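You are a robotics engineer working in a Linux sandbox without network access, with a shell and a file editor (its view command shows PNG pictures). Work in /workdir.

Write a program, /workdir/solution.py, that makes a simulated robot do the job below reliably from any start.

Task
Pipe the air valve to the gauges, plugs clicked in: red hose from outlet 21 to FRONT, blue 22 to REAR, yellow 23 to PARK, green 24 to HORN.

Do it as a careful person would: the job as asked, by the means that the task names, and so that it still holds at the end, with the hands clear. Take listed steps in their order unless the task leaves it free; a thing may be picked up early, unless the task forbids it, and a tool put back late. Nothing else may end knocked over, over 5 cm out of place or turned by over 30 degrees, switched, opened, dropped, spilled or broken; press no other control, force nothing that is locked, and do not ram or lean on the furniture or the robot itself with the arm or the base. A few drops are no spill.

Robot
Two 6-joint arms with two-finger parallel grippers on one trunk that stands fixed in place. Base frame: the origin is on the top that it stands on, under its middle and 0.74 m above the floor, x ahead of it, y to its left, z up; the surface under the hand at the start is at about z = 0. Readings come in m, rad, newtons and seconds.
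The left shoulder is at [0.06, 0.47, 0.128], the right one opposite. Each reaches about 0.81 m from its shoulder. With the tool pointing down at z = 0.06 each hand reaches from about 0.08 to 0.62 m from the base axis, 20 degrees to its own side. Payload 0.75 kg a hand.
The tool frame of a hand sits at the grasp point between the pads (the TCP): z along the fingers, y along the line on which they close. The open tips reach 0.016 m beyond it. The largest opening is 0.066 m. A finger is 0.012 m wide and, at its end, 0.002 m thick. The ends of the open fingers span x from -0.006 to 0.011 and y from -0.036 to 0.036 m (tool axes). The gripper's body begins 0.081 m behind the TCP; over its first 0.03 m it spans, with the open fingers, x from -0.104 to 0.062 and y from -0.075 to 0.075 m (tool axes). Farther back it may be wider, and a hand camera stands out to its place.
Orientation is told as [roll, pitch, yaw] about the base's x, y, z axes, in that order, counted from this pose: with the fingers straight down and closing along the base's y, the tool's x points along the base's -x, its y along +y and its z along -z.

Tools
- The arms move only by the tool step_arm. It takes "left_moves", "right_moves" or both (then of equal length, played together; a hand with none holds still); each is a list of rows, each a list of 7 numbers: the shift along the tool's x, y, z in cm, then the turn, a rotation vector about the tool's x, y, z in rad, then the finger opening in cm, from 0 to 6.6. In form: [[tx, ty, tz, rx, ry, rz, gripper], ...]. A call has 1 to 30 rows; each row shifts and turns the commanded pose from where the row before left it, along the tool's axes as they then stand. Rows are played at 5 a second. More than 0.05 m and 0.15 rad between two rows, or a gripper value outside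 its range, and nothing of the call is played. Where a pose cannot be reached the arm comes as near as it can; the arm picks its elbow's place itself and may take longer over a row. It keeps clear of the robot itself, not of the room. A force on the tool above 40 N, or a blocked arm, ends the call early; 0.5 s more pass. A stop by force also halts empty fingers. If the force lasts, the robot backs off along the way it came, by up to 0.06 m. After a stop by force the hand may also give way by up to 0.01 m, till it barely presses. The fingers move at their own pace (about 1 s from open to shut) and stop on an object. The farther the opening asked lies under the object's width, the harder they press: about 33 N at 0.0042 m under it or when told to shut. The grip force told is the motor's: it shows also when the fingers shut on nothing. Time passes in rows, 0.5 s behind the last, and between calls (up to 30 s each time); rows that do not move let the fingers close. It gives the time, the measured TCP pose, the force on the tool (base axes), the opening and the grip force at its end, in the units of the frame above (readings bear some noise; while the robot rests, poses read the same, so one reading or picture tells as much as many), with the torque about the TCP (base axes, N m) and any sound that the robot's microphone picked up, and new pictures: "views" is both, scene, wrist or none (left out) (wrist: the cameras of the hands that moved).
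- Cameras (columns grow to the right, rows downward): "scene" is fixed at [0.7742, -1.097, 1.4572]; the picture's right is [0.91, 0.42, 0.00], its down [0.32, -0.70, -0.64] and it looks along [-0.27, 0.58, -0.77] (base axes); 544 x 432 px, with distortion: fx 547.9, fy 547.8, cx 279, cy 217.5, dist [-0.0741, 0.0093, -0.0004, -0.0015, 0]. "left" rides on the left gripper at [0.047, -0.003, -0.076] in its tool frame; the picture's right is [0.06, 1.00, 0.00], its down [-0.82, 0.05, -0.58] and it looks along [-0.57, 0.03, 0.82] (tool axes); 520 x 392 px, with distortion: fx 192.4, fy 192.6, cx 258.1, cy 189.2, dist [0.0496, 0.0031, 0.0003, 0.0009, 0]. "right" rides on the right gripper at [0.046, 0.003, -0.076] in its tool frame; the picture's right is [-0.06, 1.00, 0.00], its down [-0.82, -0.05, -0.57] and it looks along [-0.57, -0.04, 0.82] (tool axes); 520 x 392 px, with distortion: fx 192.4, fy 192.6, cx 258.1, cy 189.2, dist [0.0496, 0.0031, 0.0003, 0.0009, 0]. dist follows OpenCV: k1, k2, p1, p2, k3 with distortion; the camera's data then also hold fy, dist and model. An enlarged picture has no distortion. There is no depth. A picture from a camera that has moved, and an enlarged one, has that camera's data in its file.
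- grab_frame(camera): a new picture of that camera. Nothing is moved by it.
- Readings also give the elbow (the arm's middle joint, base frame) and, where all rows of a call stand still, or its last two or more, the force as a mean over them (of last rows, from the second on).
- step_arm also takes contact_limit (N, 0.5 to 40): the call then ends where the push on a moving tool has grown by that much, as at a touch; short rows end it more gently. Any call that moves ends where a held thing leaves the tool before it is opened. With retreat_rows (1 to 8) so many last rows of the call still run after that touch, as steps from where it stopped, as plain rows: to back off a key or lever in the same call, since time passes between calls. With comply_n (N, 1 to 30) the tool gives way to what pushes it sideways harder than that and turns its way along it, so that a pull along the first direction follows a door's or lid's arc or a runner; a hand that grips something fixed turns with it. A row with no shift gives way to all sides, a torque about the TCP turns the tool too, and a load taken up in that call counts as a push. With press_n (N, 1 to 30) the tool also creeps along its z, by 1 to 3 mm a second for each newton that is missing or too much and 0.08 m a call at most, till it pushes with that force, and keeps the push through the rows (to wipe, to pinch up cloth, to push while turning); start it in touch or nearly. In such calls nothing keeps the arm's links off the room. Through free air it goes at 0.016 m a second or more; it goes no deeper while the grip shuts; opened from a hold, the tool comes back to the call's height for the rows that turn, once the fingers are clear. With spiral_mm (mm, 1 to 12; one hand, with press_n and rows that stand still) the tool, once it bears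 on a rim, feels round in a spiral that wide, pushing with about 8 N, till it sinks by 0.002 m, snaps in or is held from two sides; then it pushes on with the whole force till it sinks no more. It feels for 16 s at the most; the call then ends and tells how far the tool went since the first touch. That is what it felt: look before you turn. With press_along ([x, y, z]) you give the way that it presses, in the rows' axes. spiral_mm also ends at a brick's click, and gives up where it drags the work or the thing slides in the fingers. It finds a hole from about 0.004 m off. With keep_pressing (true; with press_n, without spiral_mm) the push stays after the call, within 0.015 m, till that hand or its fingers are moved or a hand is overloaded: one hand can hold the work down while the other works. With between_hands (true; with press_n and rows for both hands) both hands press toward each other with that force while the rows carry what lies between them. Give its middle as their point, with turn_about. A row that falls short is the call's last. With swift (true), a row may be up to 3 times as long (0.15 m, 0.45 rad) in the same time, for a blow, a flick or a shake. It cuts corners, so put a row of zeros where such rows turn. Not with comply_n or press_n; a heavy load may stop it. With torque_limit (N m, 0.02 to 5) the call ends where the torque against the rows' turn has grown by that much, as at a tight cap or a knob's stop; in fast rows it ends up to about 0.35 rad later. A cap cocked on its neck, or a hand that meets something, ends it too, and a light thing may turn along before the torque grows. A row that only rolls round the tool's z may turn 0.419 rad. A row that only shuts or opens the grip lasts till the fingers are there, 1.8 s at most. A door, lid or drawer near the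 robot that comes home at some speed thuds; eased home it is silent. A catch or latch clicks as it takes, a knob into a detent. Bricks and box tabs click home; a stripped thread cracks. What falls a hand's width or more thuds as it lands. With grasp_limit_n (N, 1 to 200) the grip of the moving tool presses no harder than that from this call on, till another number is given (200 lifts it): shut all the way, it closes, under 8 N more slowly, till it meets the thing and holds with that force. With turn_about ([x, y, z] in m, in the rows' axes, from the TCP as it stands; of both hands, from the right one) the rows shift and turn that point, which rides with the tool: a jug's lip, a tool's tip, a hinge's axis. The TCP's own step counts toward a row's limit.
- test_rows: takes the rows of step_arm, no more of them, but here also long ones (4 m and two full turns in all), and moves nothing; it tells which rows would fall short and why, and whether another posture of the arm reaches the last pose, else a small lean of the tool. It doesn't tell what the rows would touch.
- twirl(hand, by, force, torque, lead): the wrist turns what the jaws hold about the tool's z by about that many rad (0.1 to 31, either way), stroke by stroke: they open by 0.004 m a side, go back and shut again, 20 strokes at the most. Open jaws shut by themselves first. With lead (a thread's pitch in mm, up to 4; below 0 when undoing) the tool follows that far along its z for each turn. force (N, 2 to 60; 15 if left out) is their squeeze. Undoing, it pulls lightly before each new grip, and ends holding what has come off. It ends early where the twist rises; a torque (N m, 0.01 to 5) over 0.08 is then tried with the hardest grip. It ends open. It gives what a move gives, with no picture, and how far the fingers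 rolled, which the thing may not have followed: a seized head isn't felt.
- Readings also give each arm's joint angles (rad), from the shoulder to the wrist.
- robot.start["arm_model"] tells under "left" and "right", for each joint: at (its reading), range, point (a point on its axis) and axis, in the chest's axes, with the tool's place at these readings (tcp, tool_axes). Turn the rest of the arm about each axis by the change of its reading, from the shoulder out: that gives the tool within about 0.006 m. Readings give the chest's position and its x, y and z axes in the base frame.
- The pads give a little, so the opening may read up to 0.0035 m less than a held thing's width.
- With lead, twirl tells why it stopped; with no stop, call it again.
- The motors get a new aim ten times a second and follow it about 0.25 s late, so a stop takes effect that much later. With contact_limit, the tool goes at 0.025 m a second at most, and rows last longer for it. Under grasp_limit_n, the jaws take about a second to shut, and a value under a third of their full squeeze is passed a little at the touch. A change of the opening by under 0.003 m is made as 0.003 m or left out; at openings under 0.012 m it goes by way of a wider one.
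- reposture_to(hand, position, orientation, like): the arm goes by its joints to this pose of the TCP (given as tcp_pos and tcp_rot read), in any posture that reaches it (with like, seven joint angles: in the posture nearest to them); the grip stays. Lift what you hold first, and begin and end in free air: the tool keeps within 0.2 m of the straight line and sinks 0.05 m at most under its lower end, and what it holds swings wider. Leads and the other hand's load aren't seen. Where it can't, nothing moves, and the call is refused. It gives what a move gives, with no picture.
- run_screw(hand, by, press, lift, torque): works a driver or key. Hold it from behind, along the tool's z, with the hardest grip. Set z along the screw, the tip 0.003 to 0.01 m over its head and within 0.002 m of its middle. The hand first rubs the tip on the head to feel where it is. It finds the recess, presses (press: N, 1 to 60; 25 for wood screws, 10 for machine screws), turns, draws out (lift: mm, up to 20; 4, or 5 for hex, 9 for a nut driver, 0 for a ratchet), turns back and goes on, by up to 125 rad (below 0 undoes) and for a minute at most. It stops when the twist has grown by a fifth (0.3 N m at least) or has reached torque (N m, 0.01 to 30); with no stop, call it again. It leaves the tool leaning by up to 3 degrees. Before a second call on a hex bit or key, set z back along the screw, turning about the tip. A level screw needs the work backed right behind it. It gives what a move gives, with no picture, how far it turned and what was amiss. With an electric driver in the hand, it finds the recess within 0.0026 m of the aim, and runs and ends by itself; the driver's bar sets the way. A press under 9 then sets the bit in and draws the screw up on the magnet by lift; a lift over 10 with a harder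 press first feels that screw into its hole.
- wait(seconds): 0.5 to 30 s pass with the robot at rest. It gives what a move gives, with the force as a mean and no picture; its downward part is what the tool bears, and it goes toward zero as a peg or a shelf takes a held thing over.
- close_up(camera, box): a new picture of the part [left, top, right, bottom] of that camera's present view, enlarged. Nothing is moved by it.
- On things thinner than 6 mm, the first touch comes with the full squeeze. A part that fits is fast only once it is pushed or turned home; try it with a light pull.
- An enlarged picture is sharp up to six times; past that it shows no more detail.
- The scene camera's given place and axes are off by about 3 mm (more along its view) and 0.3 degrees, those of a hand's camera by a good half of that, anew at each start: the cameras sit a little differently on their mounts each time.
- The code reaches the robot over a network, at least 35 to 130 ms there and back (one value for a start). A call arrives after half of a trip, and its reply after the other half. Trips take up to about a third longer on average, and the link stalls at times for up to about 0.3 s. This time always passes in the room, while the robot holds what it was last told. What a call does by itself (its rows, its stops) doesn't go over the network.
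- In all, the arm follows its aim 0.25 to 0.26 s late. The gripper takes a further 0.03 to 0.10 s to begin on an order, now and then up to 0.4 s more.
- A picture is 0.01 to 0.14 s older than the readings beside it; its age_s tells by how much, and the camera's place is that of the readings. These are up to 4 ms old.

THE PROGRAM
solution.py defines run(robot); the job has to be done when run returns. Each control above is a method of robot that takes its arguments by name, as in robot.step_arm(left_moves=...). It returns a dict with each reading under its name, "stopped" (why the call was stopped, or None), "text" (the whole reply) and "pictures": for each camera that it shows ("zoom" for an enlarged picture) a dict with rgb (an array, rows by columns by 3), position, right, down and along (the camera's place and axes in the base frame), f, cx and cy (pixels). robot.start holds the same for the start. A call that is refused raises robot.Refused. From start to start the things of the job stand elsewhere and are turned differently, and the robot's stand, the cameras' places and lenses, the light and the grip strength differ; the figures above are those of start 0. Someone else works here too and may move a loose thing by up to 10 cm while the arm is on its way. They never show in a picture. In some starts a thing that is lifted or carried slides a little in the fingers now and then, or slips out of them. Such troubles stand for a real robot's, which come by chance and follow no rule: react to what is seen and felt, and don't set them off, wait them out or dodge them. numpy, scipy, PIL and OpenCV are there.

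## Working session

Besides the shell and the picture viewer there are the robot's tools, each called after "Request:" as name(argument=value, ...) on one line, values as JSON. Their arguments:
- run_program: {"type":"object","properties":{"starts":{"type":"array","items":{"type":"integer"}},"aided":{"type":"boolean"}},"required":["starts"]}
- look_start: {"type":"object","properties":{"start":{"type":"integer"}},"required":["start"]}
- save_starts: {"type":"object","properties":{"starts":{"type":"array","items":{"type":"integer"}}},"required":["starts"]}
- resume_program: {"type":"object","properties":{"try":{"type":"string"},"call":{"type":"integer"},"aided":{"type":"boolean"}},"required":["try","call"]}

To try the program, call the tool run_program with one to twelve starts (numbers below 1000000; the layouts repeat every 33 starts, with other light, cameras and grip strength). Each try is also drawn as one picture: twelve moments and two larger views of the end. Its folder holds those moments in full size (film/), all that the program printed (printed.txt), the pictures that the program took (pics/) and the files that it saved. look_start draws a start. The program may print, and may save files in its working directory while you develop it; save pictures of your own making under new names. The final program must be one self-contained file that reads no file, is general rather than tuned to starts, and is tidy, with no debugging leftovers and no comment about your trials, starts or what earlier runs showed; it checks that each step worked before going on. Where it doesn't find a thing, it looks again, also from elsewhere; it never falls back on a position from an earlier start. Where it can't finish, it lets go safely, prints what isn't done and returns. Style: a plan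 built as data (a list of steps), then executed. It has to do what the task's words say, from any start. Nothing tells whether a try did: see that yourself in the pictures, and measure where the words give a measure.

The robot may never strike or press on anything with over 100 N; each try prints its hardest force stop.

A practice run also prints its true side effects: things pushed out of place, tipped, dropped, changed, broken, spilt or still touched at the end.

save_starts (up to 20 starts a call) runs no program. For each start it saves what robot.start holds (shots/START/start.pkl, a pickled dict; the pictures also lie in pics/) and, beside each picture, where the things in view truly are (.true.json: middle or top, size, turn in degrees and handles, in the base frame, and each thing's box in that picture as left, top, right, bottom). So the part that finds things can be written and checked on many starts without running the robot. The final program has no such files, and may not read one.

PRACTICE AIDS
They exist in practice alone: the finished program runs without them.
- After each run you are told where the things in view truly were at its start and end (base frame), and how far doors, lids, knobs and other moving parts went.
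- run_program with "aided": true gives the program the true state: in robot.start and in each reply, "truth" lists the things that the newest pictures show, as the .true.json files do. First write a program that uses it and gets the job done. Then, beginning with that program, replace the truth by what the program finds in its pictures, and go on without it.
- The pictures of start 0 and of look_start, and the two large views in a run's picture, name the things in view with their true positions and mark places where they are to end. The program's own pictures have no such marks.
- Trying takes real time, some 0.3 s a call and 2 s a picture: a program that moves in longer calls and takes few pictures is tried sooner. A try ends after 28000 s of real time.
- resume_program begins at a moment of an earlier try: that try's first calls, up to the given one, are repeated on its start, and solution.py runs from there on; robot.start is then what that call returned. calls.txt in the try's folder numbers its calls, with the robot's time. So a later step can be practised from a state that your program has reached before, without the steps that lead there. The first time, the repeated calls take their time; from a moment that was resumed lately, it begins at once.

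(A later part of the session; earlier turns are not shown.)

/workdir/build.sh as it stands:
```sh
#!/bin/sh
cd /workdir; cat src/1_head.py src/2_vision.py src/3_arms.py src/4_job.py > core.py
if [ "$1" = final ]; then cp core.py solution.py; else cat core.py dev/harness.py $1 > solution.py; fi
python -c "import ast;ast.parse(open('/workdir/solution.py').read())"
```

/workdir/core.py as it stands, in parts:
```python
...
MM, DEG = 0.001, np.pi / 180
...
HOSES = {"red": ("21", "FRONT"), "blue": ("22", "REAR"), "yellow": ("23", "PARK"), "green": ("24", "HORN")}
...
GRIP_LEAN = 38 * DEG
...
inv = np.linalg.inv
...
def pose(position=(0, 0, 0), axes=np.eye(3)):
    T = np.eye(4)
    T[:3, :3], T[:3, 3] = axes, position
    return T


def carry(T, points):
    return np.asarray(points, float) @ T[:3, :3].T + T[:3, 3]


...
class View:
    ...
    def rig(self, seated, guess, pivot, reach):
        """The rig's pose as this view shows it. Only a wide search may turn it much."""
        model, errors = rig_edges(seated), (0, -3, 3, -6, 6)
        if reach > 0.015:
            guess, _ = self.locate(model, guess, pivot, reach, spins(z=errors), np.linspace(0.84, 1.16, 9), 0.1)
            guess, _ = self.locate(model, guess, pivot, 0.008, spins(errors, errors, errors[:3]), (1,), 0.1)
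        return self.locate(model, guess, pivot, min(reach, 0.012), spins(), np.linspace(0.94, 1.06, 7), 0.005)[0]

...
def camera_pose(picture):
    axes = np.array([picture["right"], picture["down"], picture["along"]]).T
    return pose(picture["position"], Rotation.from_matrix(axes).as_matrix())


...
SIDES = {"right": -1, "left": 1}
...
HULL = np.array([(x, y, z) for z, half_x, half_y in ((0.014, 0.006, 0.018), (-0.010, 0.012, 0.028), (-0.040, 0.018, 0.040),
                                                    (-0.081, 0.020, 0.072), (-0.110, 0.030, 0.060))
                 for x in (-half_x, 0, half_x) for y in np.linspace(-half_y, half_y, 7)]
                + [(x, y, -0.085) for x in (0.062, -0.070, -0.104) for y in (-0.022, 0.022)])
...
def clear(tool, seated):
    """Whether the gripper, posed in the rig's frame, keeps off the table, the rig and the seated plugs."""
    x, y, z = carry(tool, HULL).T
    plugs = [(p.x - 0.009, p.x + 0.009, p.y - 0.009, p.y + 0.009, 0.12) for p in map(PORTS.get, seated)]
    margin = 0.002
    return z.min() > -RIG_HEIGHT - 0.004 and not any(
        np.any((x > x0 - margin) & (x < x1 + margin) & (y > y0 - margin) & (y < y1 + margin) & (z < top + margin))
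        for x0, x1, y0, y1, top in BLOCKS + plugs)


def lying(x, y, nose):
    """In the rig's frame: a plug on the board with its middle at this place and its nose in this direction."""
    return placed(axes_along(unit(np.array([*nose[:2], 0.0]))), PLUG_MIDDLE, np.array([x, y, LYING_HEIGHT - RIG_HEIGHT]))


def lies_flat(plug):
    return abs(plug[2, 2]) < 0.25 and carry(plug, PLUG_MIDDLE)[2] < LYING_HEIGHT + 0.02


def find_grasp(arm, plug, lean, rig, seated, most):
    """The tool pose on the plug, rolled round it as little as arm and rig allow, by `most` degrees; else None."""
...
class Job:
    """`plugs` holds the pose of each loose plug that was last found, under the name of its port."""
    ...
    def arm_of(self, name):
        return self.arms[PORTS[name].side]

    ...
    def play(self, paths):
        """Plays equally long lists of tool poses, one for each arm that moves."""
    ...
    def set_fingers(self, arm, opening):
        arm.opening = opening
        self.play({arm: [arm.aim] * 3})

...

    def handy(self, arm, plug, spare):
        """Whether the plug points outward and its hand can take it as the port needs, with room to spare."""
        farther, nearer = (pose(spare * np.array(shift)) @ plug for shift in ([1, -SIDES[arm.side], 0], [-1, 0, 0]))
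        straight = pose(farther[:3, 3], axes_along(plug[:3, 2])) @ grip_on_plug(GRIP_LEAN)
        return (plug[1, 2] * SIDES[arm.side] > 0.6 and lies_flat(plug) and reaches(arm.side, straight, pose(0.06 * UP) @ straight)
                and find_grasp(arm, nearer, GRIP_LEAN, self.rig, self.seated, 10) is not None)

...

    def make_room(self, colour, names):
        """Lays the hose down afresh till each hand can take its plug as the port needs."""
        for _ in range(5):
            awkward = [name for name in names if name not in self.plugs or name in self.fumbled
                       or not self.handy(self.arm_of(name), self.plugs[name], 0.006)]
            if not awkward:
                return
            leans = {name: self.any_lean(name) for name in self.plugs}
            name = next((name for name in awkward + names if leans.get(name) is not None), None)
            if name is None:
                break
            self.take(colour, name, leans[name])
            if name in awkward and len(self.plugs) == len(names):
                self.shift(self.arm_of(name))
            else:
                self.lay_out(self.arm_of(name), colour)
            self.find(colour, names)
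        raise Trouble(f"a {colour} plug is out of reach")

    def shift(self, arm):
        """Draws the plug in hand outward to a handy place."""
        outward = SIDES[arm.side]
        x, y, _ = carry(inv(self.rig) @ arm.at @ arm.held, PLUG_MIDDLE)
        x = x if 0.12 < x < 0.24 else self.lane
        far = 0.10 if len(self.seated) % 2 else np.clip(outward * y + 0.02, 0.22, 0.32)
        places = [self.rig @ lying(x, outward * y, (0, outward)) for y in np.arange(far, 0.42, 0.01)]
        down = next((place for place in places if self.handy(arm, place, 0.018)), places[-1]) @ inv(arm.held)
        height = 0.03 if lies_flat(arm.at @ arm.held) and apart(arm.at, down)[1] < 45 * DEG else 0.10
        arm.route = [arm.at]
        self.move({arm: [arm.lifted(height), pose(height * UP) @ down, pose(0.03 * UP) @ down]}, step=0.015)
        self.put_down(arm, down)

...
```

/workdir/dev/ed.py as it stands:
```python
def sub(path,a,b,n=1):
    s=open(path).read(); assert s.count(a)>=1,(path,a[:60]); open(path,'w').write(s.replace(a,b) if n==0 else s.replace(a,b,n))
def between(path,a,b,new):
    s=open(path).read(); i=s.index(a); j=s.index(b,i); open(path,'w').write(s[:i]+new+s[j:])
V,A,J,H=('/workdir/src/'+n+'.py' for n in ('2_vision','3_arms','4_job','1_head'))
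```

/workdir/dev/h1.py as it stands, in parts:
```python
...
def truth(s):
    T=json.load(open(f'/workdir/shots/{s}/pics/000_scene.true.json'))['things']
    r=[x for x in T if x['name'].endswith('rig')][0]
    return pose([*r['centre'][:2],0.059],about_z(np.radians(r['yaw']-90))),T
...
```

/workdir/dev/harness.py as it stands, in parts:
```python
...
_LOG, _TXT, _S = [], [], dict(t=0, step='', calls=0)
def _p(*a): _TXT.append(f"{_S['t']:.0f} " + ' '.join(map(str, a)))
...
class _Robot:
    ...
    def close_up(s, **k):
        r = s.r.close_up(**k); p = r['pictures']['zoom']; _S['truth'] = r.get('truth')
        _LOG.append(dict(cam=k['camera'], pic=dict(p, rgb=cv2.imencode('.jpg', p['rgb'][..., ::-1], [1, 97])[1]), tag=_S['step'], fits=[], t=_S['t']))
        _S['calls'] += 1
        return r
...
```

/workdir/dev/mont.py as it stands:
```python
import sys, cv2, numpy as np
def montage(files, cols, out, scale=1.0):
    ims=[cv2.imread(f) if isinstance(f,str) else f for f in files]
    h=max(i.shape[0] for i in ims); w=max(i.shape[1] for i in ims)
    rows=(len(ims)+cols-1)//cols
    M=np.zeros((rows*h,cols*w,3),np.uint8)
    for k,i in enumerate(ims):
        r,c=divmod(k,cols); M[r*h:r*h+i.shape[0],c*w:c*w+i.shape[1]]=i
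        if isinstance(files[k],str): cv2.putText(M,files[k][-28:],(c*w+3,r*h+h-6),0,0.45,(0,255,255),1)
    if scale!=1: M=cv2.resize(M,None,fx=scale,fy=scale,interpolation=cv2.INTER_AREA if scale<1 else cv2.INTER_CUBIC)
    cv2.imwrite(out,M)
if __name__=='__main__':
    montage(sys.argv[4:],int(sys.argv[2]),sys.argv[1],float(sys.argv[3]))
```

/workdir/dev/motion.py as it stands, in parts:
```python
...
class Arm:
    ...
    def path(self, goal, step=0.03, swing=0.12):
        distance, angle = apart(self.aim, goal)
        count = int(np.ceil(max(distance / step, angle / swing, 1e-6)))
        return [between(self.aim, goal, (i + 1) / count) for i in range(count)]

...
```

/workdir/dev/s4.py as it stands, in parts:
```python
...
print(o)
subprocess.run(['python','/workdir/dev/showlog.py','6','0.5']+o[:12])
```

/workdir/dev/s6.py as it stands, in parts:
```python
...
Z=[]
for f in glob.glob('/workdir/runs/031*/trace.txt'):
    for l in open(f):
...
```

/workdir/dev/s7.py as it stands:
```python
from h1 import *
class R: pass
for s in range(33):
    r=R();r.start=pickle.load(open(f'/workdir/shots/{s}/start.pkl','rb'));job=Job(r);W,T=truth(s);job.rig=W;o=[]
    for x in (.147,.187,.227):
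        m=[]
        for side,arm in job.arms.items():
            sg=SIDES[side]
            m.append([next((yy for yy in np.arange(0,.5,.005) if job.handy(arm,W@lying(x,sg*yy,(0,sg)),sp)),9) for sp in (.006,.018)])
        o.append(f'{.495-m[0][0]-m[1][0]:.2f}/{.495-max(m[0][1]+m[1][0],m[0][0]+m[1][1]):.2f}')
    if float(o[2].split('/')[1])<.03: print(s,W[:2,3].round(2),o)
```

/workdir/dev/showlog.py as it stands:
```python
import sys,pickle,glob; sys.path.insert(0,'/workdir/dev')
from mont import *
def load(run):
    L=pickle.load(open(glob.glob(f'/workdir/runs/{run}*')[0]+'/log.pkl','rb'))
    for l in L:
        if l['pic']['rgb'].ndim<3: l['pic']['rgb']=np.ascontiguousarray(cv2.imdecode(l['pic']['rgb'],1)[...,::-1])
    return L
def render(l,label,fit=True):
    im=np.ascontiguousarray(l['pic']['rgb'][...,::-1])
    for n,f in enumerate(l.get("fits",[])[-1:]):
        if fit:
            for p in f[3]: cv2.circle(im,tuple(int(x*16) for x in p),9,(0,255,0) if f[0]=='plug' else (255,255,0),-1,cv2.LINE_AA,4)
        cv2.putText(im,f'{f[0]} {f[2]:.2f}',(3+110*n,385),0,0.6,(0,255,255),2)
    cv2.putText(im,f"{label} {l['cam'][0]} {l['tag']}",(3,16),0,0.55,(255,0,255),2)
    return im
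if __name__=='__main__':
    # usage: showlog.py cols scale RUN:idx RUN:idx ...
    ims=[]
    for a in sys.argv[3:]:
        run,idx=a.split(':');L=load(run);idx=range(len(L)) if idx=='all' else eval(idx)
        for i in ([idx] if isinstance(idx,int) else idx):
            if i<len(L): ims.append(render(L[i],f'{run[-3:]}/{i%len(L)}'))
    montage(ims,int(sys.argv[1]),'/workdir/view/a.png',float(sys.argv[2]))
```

View /workdir/view/a.png

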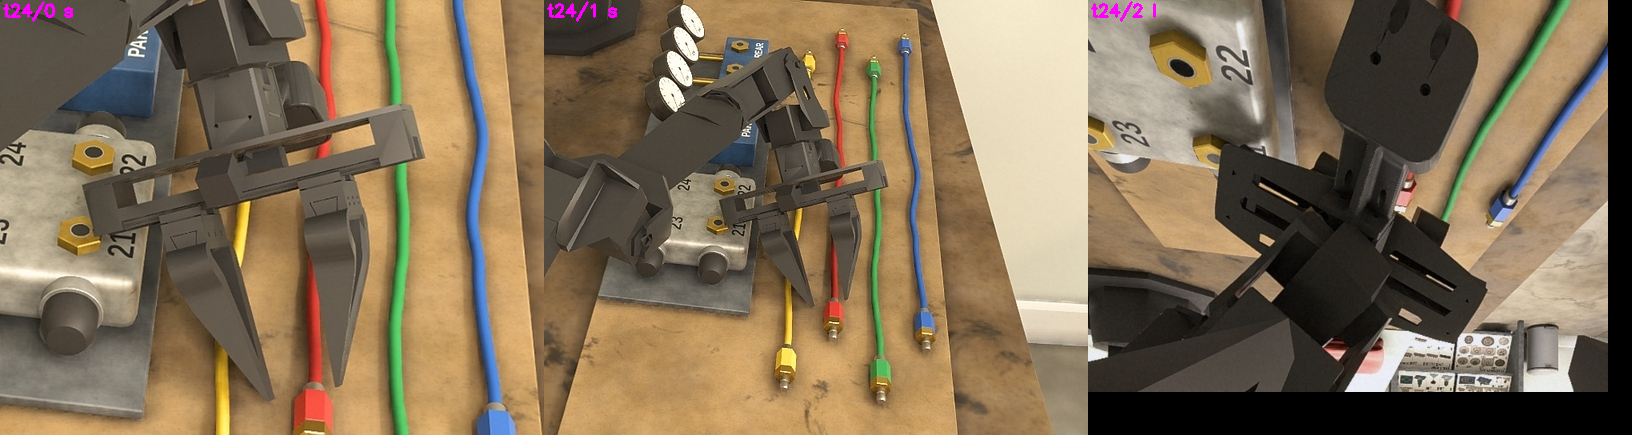

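```bash
cd /workdir/dev; python - <<'E'
from ed import *
sub(J,"(-0.081, 0.020, 0.072), (-0.110, 0.030, 0.060))","(-0.081, 0.034, 0.075), (-0.110, 0.030, 0.060))")
sub(J,"for x in (-half_x, 0, half_x) for y","for x in np.linspace(-half_x, half_x, 5) for y")
sub(J,"p.y + 0.009, 0.12)","p.y + 0.009, 0.036)")
sub(J,"    margin = 0.002\n","    margin = 0.005\n")
sub(J,"(z < top + margin))","(z < top + 0.003))")
between(J,"    def handy(self","    def make_room",'''    def can_grip(self, arm, plug, lean, most, spare):
        shifts = spare * np.array([[1, -SIDES[arm.side], 0], [-1, 0, 0]])
        return all(find_grasp(arm, pose(shift) @ plug, lean, self.rig, self.seated, most) is not None for shift in shifts)

    def handy(self, arm, plug, spare):
        """Whether the plug lies nose outward and its hand can take it as the port needs, with room to spare."""
        return plug[1, 2] * SIDES[arm.side] > 0.6 and lies_flat(plug) and self.can_grip(arm, plug, GRIP_LEAN, 10, spare)

    def any_lean(self, name):
        """A lean of the hand at which it can grip that plug at all; None if there is none."""
        return next((lean * DEG for most, lean in product((10, 30), (15, 0, -15, -30, 30))
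                     if self.can_grip(self.arm_of(name), self.plugs[name], lean * DEG, most, 0.005)), None)

''')
sub(J,"self.plugs[name], 0.006)]","self.plugs[name], 0.008)]")
sub(J,"self.handy(arm, place, 0.018)","self.handy(arm, place, 0.022)")
E
sed -i 's/,\.006)/,.008)/; s/,\.018)/,.022)/; s/for sp in (.006,.018)/for sp in (.008,.022)/' s6.py s7.py; python s6.py | sed 's/ | r top.*//; s/ r top.*//' | awk 'NF>4'; python s7.py
cat > /tmp/t.py <<'E'
import sys; sys.path.insert(0,'/workdir/dev')
from h1 import *
class R: pass
r=R();r.start=pickle.load(open(f'/workdir/shots/14/start.pkl','rb'));job=Job(r);W,T=truth(14);job.rig=W;job.seated={'21','22','FRONT','REAR'}
for n,sg in (('PARK',1),('23',-1)):
  arm=job.arm_of(n)
  for y in (.12,.17,.22,.28):
    o=[]
    for x in (.079,.085,.09,.095,.10,.107,.115,.125):
        job.plugs[n]=p=W@lying(x,sg*y,(0,sg));l=job.any_lean(n)
        o.append('H' if job.handy(arm,p,.008) else '-' if l is None else str(round(l/DEG)))
    print(n,y,o)
E
python /tmp/t.py
```

```text
found z [-48.6  -41.34 -35.4  -28.89  75.2 ] axis z [-0.6 -0.  -0.   0.1  0.5]
0 [ 0.26 -0.01] PARK:lean 15 y 0.22->0.24
2 [ 0.26 -0.09] HORN:lean 15 y 0.22->0.25
4 [ 0.26 -0.08] PARK:lean 15 y 0.22->0.24
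5 [ 0.27 -0.04] PARK:lean 15 y 0.22->0.24
6 [ 0.25 -0.  ]
7 [ 0.26 -0.03] PARK:lean 15 y 0.22->0.24
10 [0.24 0.15] 21:lean 15 y 0.22->0.27 | 22:lean 0 y 0.22->0.33 | PARK:lean 15 y 0.22->0.24
13 [0.25 0.16] 21:lean 15 y 0.22->0.27 | 22:lean 15 y 0.22->0.31 | PARK:lean 15 y 0.22->0.24
14 [0.24 0.12] 21:lean 15 y 0.22->0.24 | 22:lean 15 y 0.22->0.29 | PARK:lean 15 y 0.22->0.24
15 [ 0.25 -0.08] PARK:lean 15 y 0.22->0.24
20 [0.25 0.05] 22:lean 15 y 0.22->0.25
23 [0.26 0.  ] PARK:lean 15 y 0.22->0.24
24 [0.26 0.14] 21:lean 15 y 0.22->0.26 | 22:lean 15 y 0.22->0.31
26 [0.27 0.02] PARK:lean 15 y 0.22->0.24
27 [0.28 0.08] 21:lean 15 y 0.22->0.24 | 22:lean 15 y 0.22->0.32
28 [ 0.26 -0.04] PARK:lean 15 y 0.22->0.24
32 [ 0.27 -0.05] PARK:lean 15 y 0.22->0.24
PARK 0.12 ['-', '-', '-', '15', '15', 'H', 'H', 'H']
PARK 0.17 ['-', '-', '-', '15', '15', '15', 'H', 'H']
PARK 0.22 ['-', '-', '-', '15', '15', 'H', 'H', 'H']
PARK 0.28 ['15', '15', '15', '15', '15', '15', 'H', 'H']
23 0.12 ['-', '-', '-', '-15', '0', '0', '0', '0']
23 0.17 ['-', '-', '-', '0', '15', '15', '15', '15']
23 0.22 ['-', '-', '-', '15', '15', '15', '15', '15']
23 0.28 ['15', '15', '15', 'H', 'H', 'H', 'H', 'H']
```

```bash
cd /workdir && cat > dev/inj.py <<'E'

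# ---- fault injection (dev only)
_INJ = {}
def _shot(job, tag):
    R = job.robot; keep = _S['step']; _S['step'] = tag
    sc = R.start['pictures']['scene']; c = carry(inv(camera_pose(sc)), job.rig[:3, 3] + [0.10, 0, 0.05]); c = c[:2] / c[2] * sc['f'] + [sc['cx'], sc['cy']]
    x, y = np.clip(c - [150, 119], 0, [544 - 300, 432 - 238])
    R.close_up(camera='scene', box=[int(x), int(y), int(x) + 300, int(y) + 238])
    _p('TRUTH', tag, 'pic', len(_LOG) - 1, [carry(inv(job.rig), t['centre']) * 1000 for t in _S.get('truth') or [] if t['name'] == _S['colour'] + ' hose plug'])
    _S['step'] = keep
def _drop(job, arm):
    _p('INJECT', arm.side); print('inject', arm.side, end=': '); held, arm.held = arm.held, None
    job.set_fingers(arm, 3.0); job.play({arm: [arm.aim] * 3}); _shot(job, 'dropped'); arm.held = held
    job.set_fingers(arm, 0)
_bring, _play, _approach, _lay_back = Job.bring, Job.play, Job.approach, Job.lay_back
def _bring2(job, names):
    _S['colour'] = colour = next(c for c, n in HOSES.items() if names[0] in n)
    if 'rng' not in _INJ: _INJ['rng'] = np.random.default_rng(int(abs(job.robot.start['left_tcp_pos'][0]) * 1e5) + _SEED)
    if colour not in _INJ and len(names) == 2:
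        r = _INJ['rng']; _INJ[colour] = True
        _INJ['now'] = ('bring' if r.random() < 0.65 else 'approach', r.choice(['left', 'right']), r.uniform(0.15, 1), r.choice(['left', 'right']))
    _S['inbring'] = True
    try: _bring(job, names)
    finally: _S['inbring'] = False
def _play2(job, paths):
    now = _INJ.get('now')
    if now and now[0] == 'bring' and _S.get('inbring'):
        _INJ['now'] = None; N = len(next(iter(paths.values()))); n = max(1, int(now[2] * N)); _p('row', n, 'of', N); print('row', n, N, end=' ')
        _play(job, {a: p[:n] for a, p in paths.items()}); _drop(job, job.arms[now[1]])
        paths = {a: p[n:] for a, p in paths.items()}
    _play(job, paths)
def _approach2(job, arm, name):
    _approach(job, arm, name); now = _INJ.get('now')
    if now and now[0] == 'approach' and arm.side == now[3]:
        _INJ['now'] = None; _drop(job, job.arms[now[1]])
def _lay_back2(job):
    _lay_back(job)
    if 'colour' in _S: _shot(job, 'laid back')
Job.bring, Job.play, Job.approach, Job.lay_back = _bring2, _play2, _approach2, _lay_back2
_SEED = 0
E
./build.sh dev/inj.py
```

```text
(no output)
```

Request:
run_program(starts=[7,24,2,27,19,14], aided=true)

```text
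start 7: the program ran to its end; ended at 1013 s after 634 calls; force stops 0; side effects: none; picture: runs/036_start7/film.png
truly, at the start (base frame, m): red air hose middle [0.408, 0.01, 0.016]; red hose plug middle [0.42, -0.243, 0.019], turned -87.0 degrees; red hose plug middle [0.398, 0.263, 0.019], turned -86.0 degrees; blue air hose middle [0.488, 0.013, 0.016]; blue hose plug middle [0.5, -0.24, 0.019], turned -86.0 degrees; blue hose plug middle [0.478, 0.267, 0.019], turned -86.0 degrees; yellow air hose middle [0.371, -0.056, 0.016]; yellow hose plug middle [0.383, -0.309, 0.019], turned -87.0 degrees; yellow hose plug middle [0.361, 0.198, 0.019], turned -86.0 degrees; green air hose middle [0.451, -0.052, 0.016]; green hose plug middle [0.462, -0.306, 0.019], turned -87.0 degrees; green hose plug middle [0.441, 0.201, 0.019], turned -86.0 degrees; air valve test rig middle [0.264, -0.028, 0.058], turned 92.0 degrees; air valve job board middle [0.352, -0.024, 0.006], turned 92.0 degrees
truly, at the end (base frame, m): red air hose middle [0.43, -0.057, 0.019]; red hose plug middle [0.478, -0.3, 0.021], turned 165.0 degrees; red hose plug middle [0.393, 0.192, 0.02], turned 4.0 degrees; blue air hose middle [0.515, 0.019, 0.011]; blue hose plug middle [0.562, -0.229, 0.007], turned -77.0 degrees; blue hose plug middle [0.478, 0.27, 0.019], turned -80.0 degrees; yellow air hose middle [0.371, -0.043, 0.016]; yellow hose plug middle [0.366, -0.296, 0.019], turned -96.0 degrees; yellow hose plug middle [0.34, 0.207, 0.019], turned -77.0 degrees; green air hose middle [0.441, -0.052, 0.016]; green hose plug middle [0.454, -0.305, 0.019], turned -87.0 degrees; green hose plug middle [0.434, 0.202, 0.019], turned -89.0 degrees; air valve job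 board middle [0.352, -0.025, 0.006], turned 92.0 degrees; air valve test rig middle [0.264, -0.029, 0.058], turned 93.0 degrees
109s [enter FRONT] port FRONT is not seen
inject left: 248s [enter FRONT] the plug slipped out of the left hand
302s [take red 21 0.2617993877991494] the red plug is no longer where it was
335s [take red 21 0.2617993877991494] the red plug is no longer where it was
367s [take red 21 0.2617993877991494] the red plug is no longer where it was
399s [take red 21 0.2617993877991494] the red plug is no longer where it was
430s [take red 21 0.2617993877991494] the red plug is no longer where it was
612s [find red ['21', 'FRONT']] a red plug is out of reach
645s [take red FRONT] the left hand cannot grip the plug where it lies
803s [enter FRONT] port FRONT is not seen
937s [enter FRONT] port FRONT is not seen
1004s [take red 21] the right hand has a poor grip on the red plug
Not done: the red hose is not clicked into 21.
Not done: the red hose is not clicked into FRONT.
Not done: the blue hose is not clicked into 22.
Not done: the blue hose is not clicked into REAR.
Not done: the yellow hose is not clicked into 23.
Not done: the yellow hose is not clicked into PARK.
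Not done: the green hose is not clicked into 24.
Not done: the green hose is not clicked into HORN.
seated 0 real 1860

start 24: the program ran to its end; ended at 993 s after 619 calls; force stops 0; side effects: none; picture: runs/036_start24/film.png
truly, at the start (base frame, m): red air hose middle [0.412, 0.156, 0.016]; red hose plug middle [0.394, -0.097, 0.019], turned -94.0 degrees; red hose plug middle [0.432, 0.409, 0.019], turned -93.0 degrees; blue air hose middle [0.492, 0.15, 0.016]; blue hose plug middle [0.474, -0.103, 0.019], turned -93.0 degrees; blue hose plug middle [0.512, 0.403, 0.019], turned -93.0 degrees; yellow air hose middle [0.367, 0.095, 0.016]; yellow hose plug middle [0.349, -0.158, 0.019], turned -94.0 degrees; yellow hose plug middle [0.387, 0.348, 0.019], turned -93.0 degrees; green air hose middle [0.447, 0.089, 0.016]; green hose plug middle [0.429, -0.164, 0.019], turned -94.0 degrees; green hose plug middle [0.467, 0.342, 0.019], turned -93.0 degrees; air valve test rig middle [0.265, 0.135, 0.058], turned 86.0 degrees; air valve job board middle [0.353, 0.128, 0.006], turned 86.0 degrees
truly, at the end (base frame, m): red air hose middle [0.264, 0.101, 0.19]; red hose plug middle [0.284, -0.019, 0.07], turned 120.0 degrees; red hose plug middle [0.292, 0.207, 0.07], turned 72.0 degrees; blue air hose middle [0.295, 0.267, 0.061]; blue hose plug middle [0.133, 0.111, 0.019], turned 117.0 degrees; blue hose plug middle [0.429, 0.459, 0.02], turned -2.0 degrees; yellow air hose middle [0.361, 0.094, 0.016]; yellow hose plug middle [0.344, -0.159, 0.019], turned -94.0 degrees; yellow hose plug middle [0.378, 0.347, 0.019], turned -87.0 degrees; green air hose middle [0.447, 0.089, 0.016]; green hose plug middle [0.42,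 -0.163, 0.019], turned -98.0 degrees; green hose plug middle [0.471, 0.341, 0.019], turned -94.0 degrees; air valve job board middle [0.352, 0.128, 0.006], turned 86.0 degrees; air valve test rig middle [0.264, 0.134, 0.058], turned 85.0 degrees
row 24 40 inject left: 96s [bring ['21', 'FRONT']] the plug slipped out of the left hand
row 41 50 inject right: 457s [bring ['22', 'REAR']] the plug slipped out of the right hand
566s [find blue ['22', 'REAR']] a move was stopped: stopped in row 8 (left hand): the arm was blocked; the commanded pose is now the measured one
610s [find blue ['22', 'REAR']] a move was stopped: stopped in row 9 (left hand): the arm was blocked (hand on something outside); the commanded pose is now the measured one
655s [find blue ['22', 'REAR']] a move was stopped: stopped in row 8 (left hand): the arm was blocked (hand on something outside); the commanded pose is now the measured one
704s [find blue ['22', 'REAR']] a move was stopped: stopped in row 9 (left hand): the arm was blocked (hand on something outside); the commanded pose is now the measured one
754s [find blue ['22', 'REAR']] a move was stopped: stopped in row 9 (left hand): the arm was blocked (hand on something outside); the commanded pose is now the measured one
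804s [find blue ['22', 'REAR']] a move was stopped: stopped in row 9 (left hand): the arm was blocked; the commanded pose is now the measured one
852s [find blue ['22', 'REAR']] a move was stopped: stopped in row 9 (left hand): the arm was blocked; the commanded pose is now the measured one
898s [find blue ['22', 'REAR']] a move was stopped: stopped in row 9 (left hand): the arm was blocked; the commanded pose is now the measured one
941s [find blue ['22', 'REAR']] a move was stopped: stopped in row 9 (left hand): the arm was blocked; the commanded pose is now the measured one
987s [find blue ['22', 'REAR']] a move was stopped: stopped in row 8 (left hand): the arm was blocked; the commanded pose is now the measured one
Not done: the blue hose is not clicked into 22.
Not done: the blue hose is not clicked into REAR.
Not done: the yellow hose is not clicked into 23.
Not done: the yellow hose is not clicked into PARK.
Not done: the green hose is not clicked into 24.
Not done: the green hose is not clicked into HORN.
seated 2 real 1809

start 2: the program ran to its end; ended at 1664 s after 910 calls; force stops 0; side effects: none; picture: runs/036_start2/film.png
truly, at the start (base frame, m): red air hose middle [0.4, -0.052, 0.016]; red hose plug middle [0.404, -0.306, 0.019], turned -89.0 degrees; red hose plug middle [0.397, 0.201, 0.019], turned -88.0 degrees; blue air hose middle [0.48, -0.051, 0.016]; blue hose plug middle [0.484, -0.305, 0.019], turned -88.0 degrees; blue hose plug middle [0.477, 0.202, 0.019], turned -88.0 degrees; yellow air hose middle [0.36, -0.117, 0.016]; yellow hose plug middle [0.364, -0.37, 0.019], turned -89.0 degrees; yellow hose plug middle [0.358, 0.137, 0.019], turned -88.0 degrees; green air hose middle [0.44, -0.116,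 0.016]; green hose plug middle [0.444, -0.369, 0.019], turned -89.0 degrees; green hose plug middle [0.438, 0.138, 0.019], turned -88.0 degrees; air valve test rig middle [0.255, -0.086, 0.058], turned 91.0 degrees; air valve job board middle [0.343, -0.085, 0.006], turned 91.0 degrees
truly, at the end (base frame, m): red air hose middle [0.263, -0.133, 0.192]; red hose plug middle [0.287, -0.244, 0.07], turned 130.0 degrees; red hose plug middle [0.274, -0.018, 0.07], turned 6.0 degrees; blue air hose middle [0.256, -0.042, 0.184]; blue hose plug middle [0.286, -0.184, 0.07], turned 62.0 degrees; blue hose plug middle [0.273, 0.091, 0.07], turned 54.0 degrees; yellow air hose middle [0.249, -0.157, 0.199]; yellow hose plug middle [0.227, -0.244, 0.07], turned 77.0 degrees; yellow hose plug middle [0.275, -0.073, 0.07], turned 22.0 degrees; green air hose middle [0.224, -0.051, 0.184]; green hose plug middle [0.226, -0.184, 0.07], turned 115.0 degrees; green hose plug middle [0.274, 0.037, 0.071], turned -65.0 degrees; air valve job board middle [0.343, -0.086, 0.006], turned 91.0 degrees; air valve test rig middle [0.253, -0.094, 0.058], turned 91.0 degrees
row 37 40 inject right: 70s [bring ['21', 'FRONT']] the plug slipped out of the right hand
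330s [find red ['21', 'FRONT']] a red plug is out of reach
row 43 54 inject left: 664s [bring ['22', 'REAR']] the plug slipped out of the left hand
1004s [take yellow PARK] the left hand cannot grip the plug where it lies
1059s [take yellow 23] the yellow plug is no longer where it was
inject right: inject left: 1317s [enter 24] the plug slipped out of the left hand
seated 8 real 3067

start 27: the program ran to its end; ended at 455 s after 341 calls; force stops 0; side effects: none; picture: runs/036_start27/film.png
truly, at the start (base frame, m): red air hose middle [0.419, 0.119, 0.016]; red hose plug middle [0.438, -0.134, 0.019], turned -85.0 degrees; red hose plug middle [0.402, 0.372, 0.019], turned -84.0 degrees; blue air hose middle [0.499, 0.125, 0.016]; blue hose plug middle [0.518, -0.128, 0.019], turned -85.0 degrees; blue hose plug middle [0.481, 0.378, 0.019], turned -85.0 degrees; yellow air hose middle [0.384, 0.053, 0.016]; yellow hose plug middle [0.402, -0.2, 0.019], turned -85.0 degrees; yellow hose plug middle [0.366, 0.305, 0.019], turned -84.0 degrees; green air hose middle [0.463, 0.058, 0.016]; green hose plug middle [0.482, -0.195, 0.019], turned -85.0 degrees; green hose plug middle [0.446, 0.311, 0.019], turned -84.0 degrees; air valve test rig middle [0.276, 0.077, 0.058], turned 94.0 degrees; air valve job board middle [0.364, 0.083, 0.006], turned 94.0 degrees
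truly, at the end (base frame, m): red air hose middle [0.594, 0.099, -0.133]; red hose plug middle [0.617, 0.094, -0.372], turned -67.0 degrees; red hose plug middle [0.457, 0.096, 0.021], turned 89.0 degrees; blue air hose middle [0.472, 0.129, 0.016]; blue hose plug middle [0.463, -0.124, 0.019], turned -96.0 degrees; blue hose plug middle [0.455, 0.381, 0.019], turned -82.0 degrees; yellow air hose middle [0.376, 0.053, 0.016]; yellow hose plug middle [0.397, -0.199, 0.019], turned -87.0 degrees; yellow hose plug middle [0.34, 0.304, 0.019], turned -79.0 degrees; green air hose middle [0.456, 0.041, 0.017]; green hose plug middle [0.421, -0.208, 0.019], turned -10.0 degrees; green hose plug middle [0.427, 0.287, 0.019], turned -163.0 degrees; air valve job board middle [0.364, 0.083, 0.006], turned 94.0 degrees; air valve test rig middle [0.276, 0.077, 0.058], turned 94.0 degrees
row 24 40 inject left: 95s [bring ['21', 'FRONT']] the plug slipped out of the left hand
181s [take red 21] the red plug is no longer where it was
261s [take red 21] the right hand missed the red plug
284s [find red ['21', 'FRONT']] a move was stopped: stopped in row 9 (left hand): the arm was blocked (hand on something outside); the commanded pose is now the measured one
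309s [find red ['21', 'FRONT']] a move was stopped: stopped in row 9 (left hand): the arm was blocked (hand on something outside); the commanded pose is now the measured one
329s [find red ['21', 'FRONT']] a move was stopped: stopped in row 9 (left hand): the arm was blocked (hand on something outside); the commanded pose is now the measured one
349s [find red ['21', 'FRONT']] a move was stopped: stopped in row 9 (left hand): the arm was blocked (hand on something outside); the commanded pose is now the measured one
370s [find red ['21', 'FRONT']] a move was stopped: stopped in row 9 (left hand): the arm was blocked (hand on something outside); the commanded pose is now the measured one
390s [find red ['21', 'FRONT']] a move was stopped: stopped in row 9 (left hand): the arm was blocked (hand on something outside); the commanded pose is now the measured one
410s [find red ['21', 'FRONT']] a move was stopped: stopped in row 9 (left hand): the arm was blocked (hand on something outside); the commanded pose is now the measured one
429s [find red ['21', 'FRONT']] a move was stopped: stopped in row 9 (left hand): the arm was blocked (hand on something outside); the commanded pose is now the measured one
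449s [find red ['21', 'FRONT']] a move was stopped: stopped in row 9 (left hand): the arm was blocked (hand on something outside); the commanded pose is now the measured one
Not done: the red hose is not clicked into 21.
Not done: the red hose is not clicked into FRONT.
Not done: the blue hose is not clicked into 22.
Not done: the blue hose is not clicked into REAR.
Not done: the yellow hose is not clicked into 23.
Not done: the yellow hose is not clicked into PARK.
Not done: the green hose is not clicked into 24.
Not done: the green hose is not clicked into HORN.
seated 0 real 934

start 19: the program ran to its end; ended at 1627 s after 985 calls; force stops 0; side effects: none; picture: runs/036_start19/film.png
truly, at the start (base frame, m): red air hose middle [0.433, -0.003, 0.016]; red hose plug middle [0.432, -0.257, 0.019], turned -90.0 degrees; red hose plug middle [0.435, 0.25, 0.019], turned -89.0 degrees; blue air hose middle [0.513, -0.004, 0.016]; blue hose plug middle [0.512, -0.257, 0.019], turned -89.0 degrees; blue hose plug middle [0.515, 0.25, 0.019], turned -89.0 degrees; yellow air hose middle [0.392, -0.067, 0.016]; yellow hose plug middle [0.392, -0.321, 0.019], turned -90.0 degrees; yellow hose plug middle [0.394, 0.186, 0.019], turned -89.0 degrees; green air hose middle [0.472, -0.068, 0.016]; green hose plug middle [0.472, -0.321, 0.019], turned -90.0 degrees; green hose plug middle [0.474, 0.186, 0.019], turned -89.0 degrees; air valve test rig middle [0.287, -0.035, 0.058], turned 90.0 degrees; air valve job board middle [0.375, -0.035, 0.006], turned 90.0 degrees
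truly, at the end (base frame, m): red air hose middle [0.317, -0.073, 0.195]; red hose plug middle [0.318, -0.186, 0.07], turned 91.0 degrees; red hose plug middle [0.309, 0.039, 0.071], turned 70.0 degrees; blue air hose middle [0.312, 0.009, 0.188]; blue hose plug middle [0.31, 0.149, 0.07], turned 80.0 degrees; yellow air hose middle [0.323, -0.111, 0.188]; yellow hose plug middle [0.257, -0.186, 0.07], turned 14.0 degrees; yellow hose plug middle [0.309, -0.016, 0.07], turned 83.0 degrees; green air hose middle [0.318, 0.151, 0.063]; green hose plug middle [0.427, 0.363, 0.021], turned 4.0 degrees; air valve job board middle [0.375, -0.035, 0.006], turned 90.0 degrees; air valve test rig middle [0.287, -0.036, 0.058], turned 90.0 degrees
inject right: row 13 51 inject right: 216s [bring ['22', 'REAR']] the plug slipped out of the right hand
row 36 42 inject left: 594s [bring ['23', 'PARK']] the plug slipped out of the left hand
831s [find yellow ['23', 'PARK']] a yellow plug is out of reach
1031s [find yellow ['23', 'PARK']] a yellow plug is out of reach
1141s [take yellow 23 0.2617993877991494] the plug is not seen in the right hand
1180s [shift right] the plug slipped out of the right hand
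1222s [take yellow 23] the right hand has a poor grip on the yellow plug
1227s [lay_back ] the plug slipped out of the right hand
1270s [shift right] the plug slipped out of the right hand
1314s [take yellow 23] the right hand has a poor grip on the yellow plug
1319s [lay_back ] the plug slipped out of the right hand
row 51 52 inject right: 1566s [bring ['24', 'HORN']] the plug slipped out of the right hand
Not done: the green hose is not clicked into 24.
Not done: the green hose is not clicked into HORN.
seated 6 real 2899

start 14: the program ran to its end; ended at 1262 s after 791 calls; force stops 0; side effects: none; picture: runs/036_start14/film.png
truly, at the start (base frame, m): red air hose middle [0.385, 0.145, 0.016]; red hose plug middle [0.374, -0.109, 0.019], turned -92.0 degrees; red hose plug middle [0.397, 0.398, 0.019], turned -91.0 degrees; blue air hose middle [0.465, 0.141, 0.016]; blue hose plug middle [0.454, -0.112, 0.019], turned -92.0 degrees; blue hose plug middle [0.477, 0.394, 0.019], turned -91.0 degrees; yellow air hose middle [0.342, 0.083, 0.016]; yellow hose plug middle [0.331, -0.171, 0.019], turned -92.0 degrees; yellow hose plug middle [0.354, 0.336, 0.019], turned -91.0 degrees; green air hose middle [0.422, 0.079, 0.016]; green hose plug middle [0.411, -0.174, 0.019], turned -92.0 degrees; green hose plug middle [0.434, 0.332, 0.019], turned -91.0 degrees; air valve test rig middle [0.238, 0.119, 0.058], turned 87.0 degrees; air valve job board middle [0.326, 0.115, 0.006], turned 87.0 degrees
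truly, at the end (base frame, m): red air hose middle [0.2, 0.095, 0.128]; red hose plug middle [0.263, -0.033, 0.07], turned -175.0 degrees; red hose plug middle [0.263, 0.193, 0.07], turned -25.0 degrees; blue air hose middle [0.244, 0.171, 0.183]; blue hose plug middle [0.266, 0.028, 0.07], turned 54.0 degrees; blue hose plug middle [0.269, 0.303, 0.07], turned -13.0 degrees; yellow air hose middle [0.416, 0.2, 0.018]; yellow hose plug middle [0.403, -0.053, 0.019], turned -7.0 degrees; yellow hose plug middle [0.411, 0.453, 0.02], turned 179.0 degrees; green air hose middle [0.405, 0.092, 0.016]; green hose plug middle [0.365, -0.158, 0.019], turned -98.0 degrees; green hose plug middle [0.45, 0.342, 0.019], turned -99.0 degrees; air valve job board middle [0.326, 0.115, 0.006], turned 87.0 degrees; air valve test rig middle [0.238, 0.119, 0.058], turned 87.0 degrees
row 27 40 inject left: 93s [bring ['21', 'FRONT']] the plug slipped out of the left hand
322s [find red ['21', 'FRONT']] a red plug is out of reach
654s [take blue REAR] the left hand has a poor grip on the blue plug
660s [lay_back ] the plug slipped out of the left hand
inject right: 773s [enter 22] the plug slipped out of the right hand
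845s [find blue ['22', 'REAR']] a move was stopped: stopped in row 9 (left hand): the arm was blocked (hand on something outside); the commanded pose is now the measured one
1091s [bring ['23', 'PARK']] the plug slipped out of the right hand
1142s [find yellow ['23', 'PARK']] a move was stopped: stopped in row 9 (left hand): the arm was blocked; the commanded pose is now the measured one
1172s [find yellow ['23', 'PARK']] a move was stopped: stopped in row 9 (left hand): the arm was blocked; the commanded pose is now the measured one
1201s [find yellow ['23', 'PARK']] a move was stopped: stopped in row 9 (left hand): the arm was blocked (hand on something outside); the commanded pose is now the measured one
1229s [find yellow ['23', 'PARK']] a move was stopped: stopped in row 9 (left hand): the arm was blocked; the commanded pose is now the measured one
1256s [find yellow ['23', 'PARK']] a move was stopped: stopped in row 9 (left hand): the arm was blocked (hand on something outside); the commanded pose is now the measured one
Not done: the yellow hose is not clicked into 23.
Not done: the yellow hose is not clicked into PARK.
Not done: the green hose is not clicked into 24.
Not done: the green hose is not clicked into HORN.
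seated 4 real 2333
```

```bash
cd /workdir
cat > dev/s9.py <<'E'
import sys,re,glob,subprocess
run=sys.argv[1];o=[]
for d in sorted(glob.glob(f'/workdir/runs/{run}*')):
    prev=False
    for l in open(d+'/trace.txt'):
        m=re.search(r'TRUTH (dropped|laid back) pic (\d+) (.*)',l)
        if m and (m[1]=='dropped' or prev):
            o.append(f"{d.split('/')[-1]}/:{m[2]}");print(d[-7:],l.split()[0],m[1],m[2],re.sub(r'array|\.\d?|[()]','',m[3]))
        if m: prev=m[1]=='dropped'
a,b=int(sys.argv[2]),int(sys.argv[3])
subprocess.run(['python','/workdir/dev/showlog.py','6','0.55']+o[a:b])
E
sed -i "s|glob.glob(f'/workdir/runs/{run}\*')\[0\]|sorted(glob.glob(f'/workdir/runs/{run}*'.replace('/*','')))[0]|" dev/showlog.py; python dev/s9.py 036 0 24
```

```text
start14 91 dropped 24 [[ 128, -139 ,  247 ], [179,  44, -28 ]]
start14 116 laid back 27 [[ 164, -461,  -48 ], [178,   6, -39 ]]
start14 771 dropped 194 [[  99, -136,  -37 ], [ 35 , 237,  88 ]]
start14 804 laid back 197 [[  98, -154,  -39 ], [157, 338, -38 ]]
start19 106 dropped 32 [[  29, -151,   16 ], [25 , 70, 29 ]]
start19 214 dropped 47 [[ 147, -237,  -40 ], [180, 209,  42 ]]
start19 240 laid back 50 [[ 117, -115 ,  -40 ], [150, 390, -39 ]]
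start19 592 dropped 134 [[ -14, -208,  210 ], [ 70,  65, -17 ]]
start19 619 laid back 137 [[ 145, -348,  -37 ], [161, 152, -40 ]]
start19 1564 dropped 410 [[-125, -126,  -49 ], [ 77, 160,  89 ]]
start19 1627 laid back 419 [[-48 , -42, -29 ], [153, 394, -38 ]]
_start2 68 dropped 16 [[  33, -231,  -32 ], [ 59, 130, 123 ]]
_start2 97 laid back 19 [[ 92, -77, -39 ], [150, 418, -49 ]]
_start2 663 dropped 155 [[  -7, -121,  249 ], [ 98, 106 , -35 ]]
_start2 692 laid back 158 [[ 148, -341,  -37 ], [100,  72, -39 ]]
_start2 1131 dropped 272 [[ -28, -155 ,   21 ], [75, 49, 81 ]]
_start2 1315 dropped 303 [[-26, -97,  31 ], [103, 181, -28 ]]
_start2 1348 laid back 306 [[ 153, -333,  -36 ], [124, 141, -40 ]]
start24 95 dropped 24 [[ 120, -132,  172 ], [111, 154, -29 ]]
start24 137 laid back 29 [[ 147, -438,  -49 ], [108,  63 , -39 ]]
start24 455 dropped 101 [[-81, -48, -38 ], [ 85, 181, 200 ]]
start24 525 laid back 119 [[-128 ,  -28,  -40 ], [142, 339, -39 ]]
start27 94 dropped 24 [[ 125, -135,  181 ], [170, 131, -28 ]]
start27 122 laid back 27 [[ 151, -535,  -49 ], [124, -47, -40 ]]
_start7 246 dropped 71 [[  33, -147,   16 ], [35, 88, 23 ]]
_start7 279 laid back 74 [[ 158, -359,  -37 ], [ 96,  93, -38 ]]
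```

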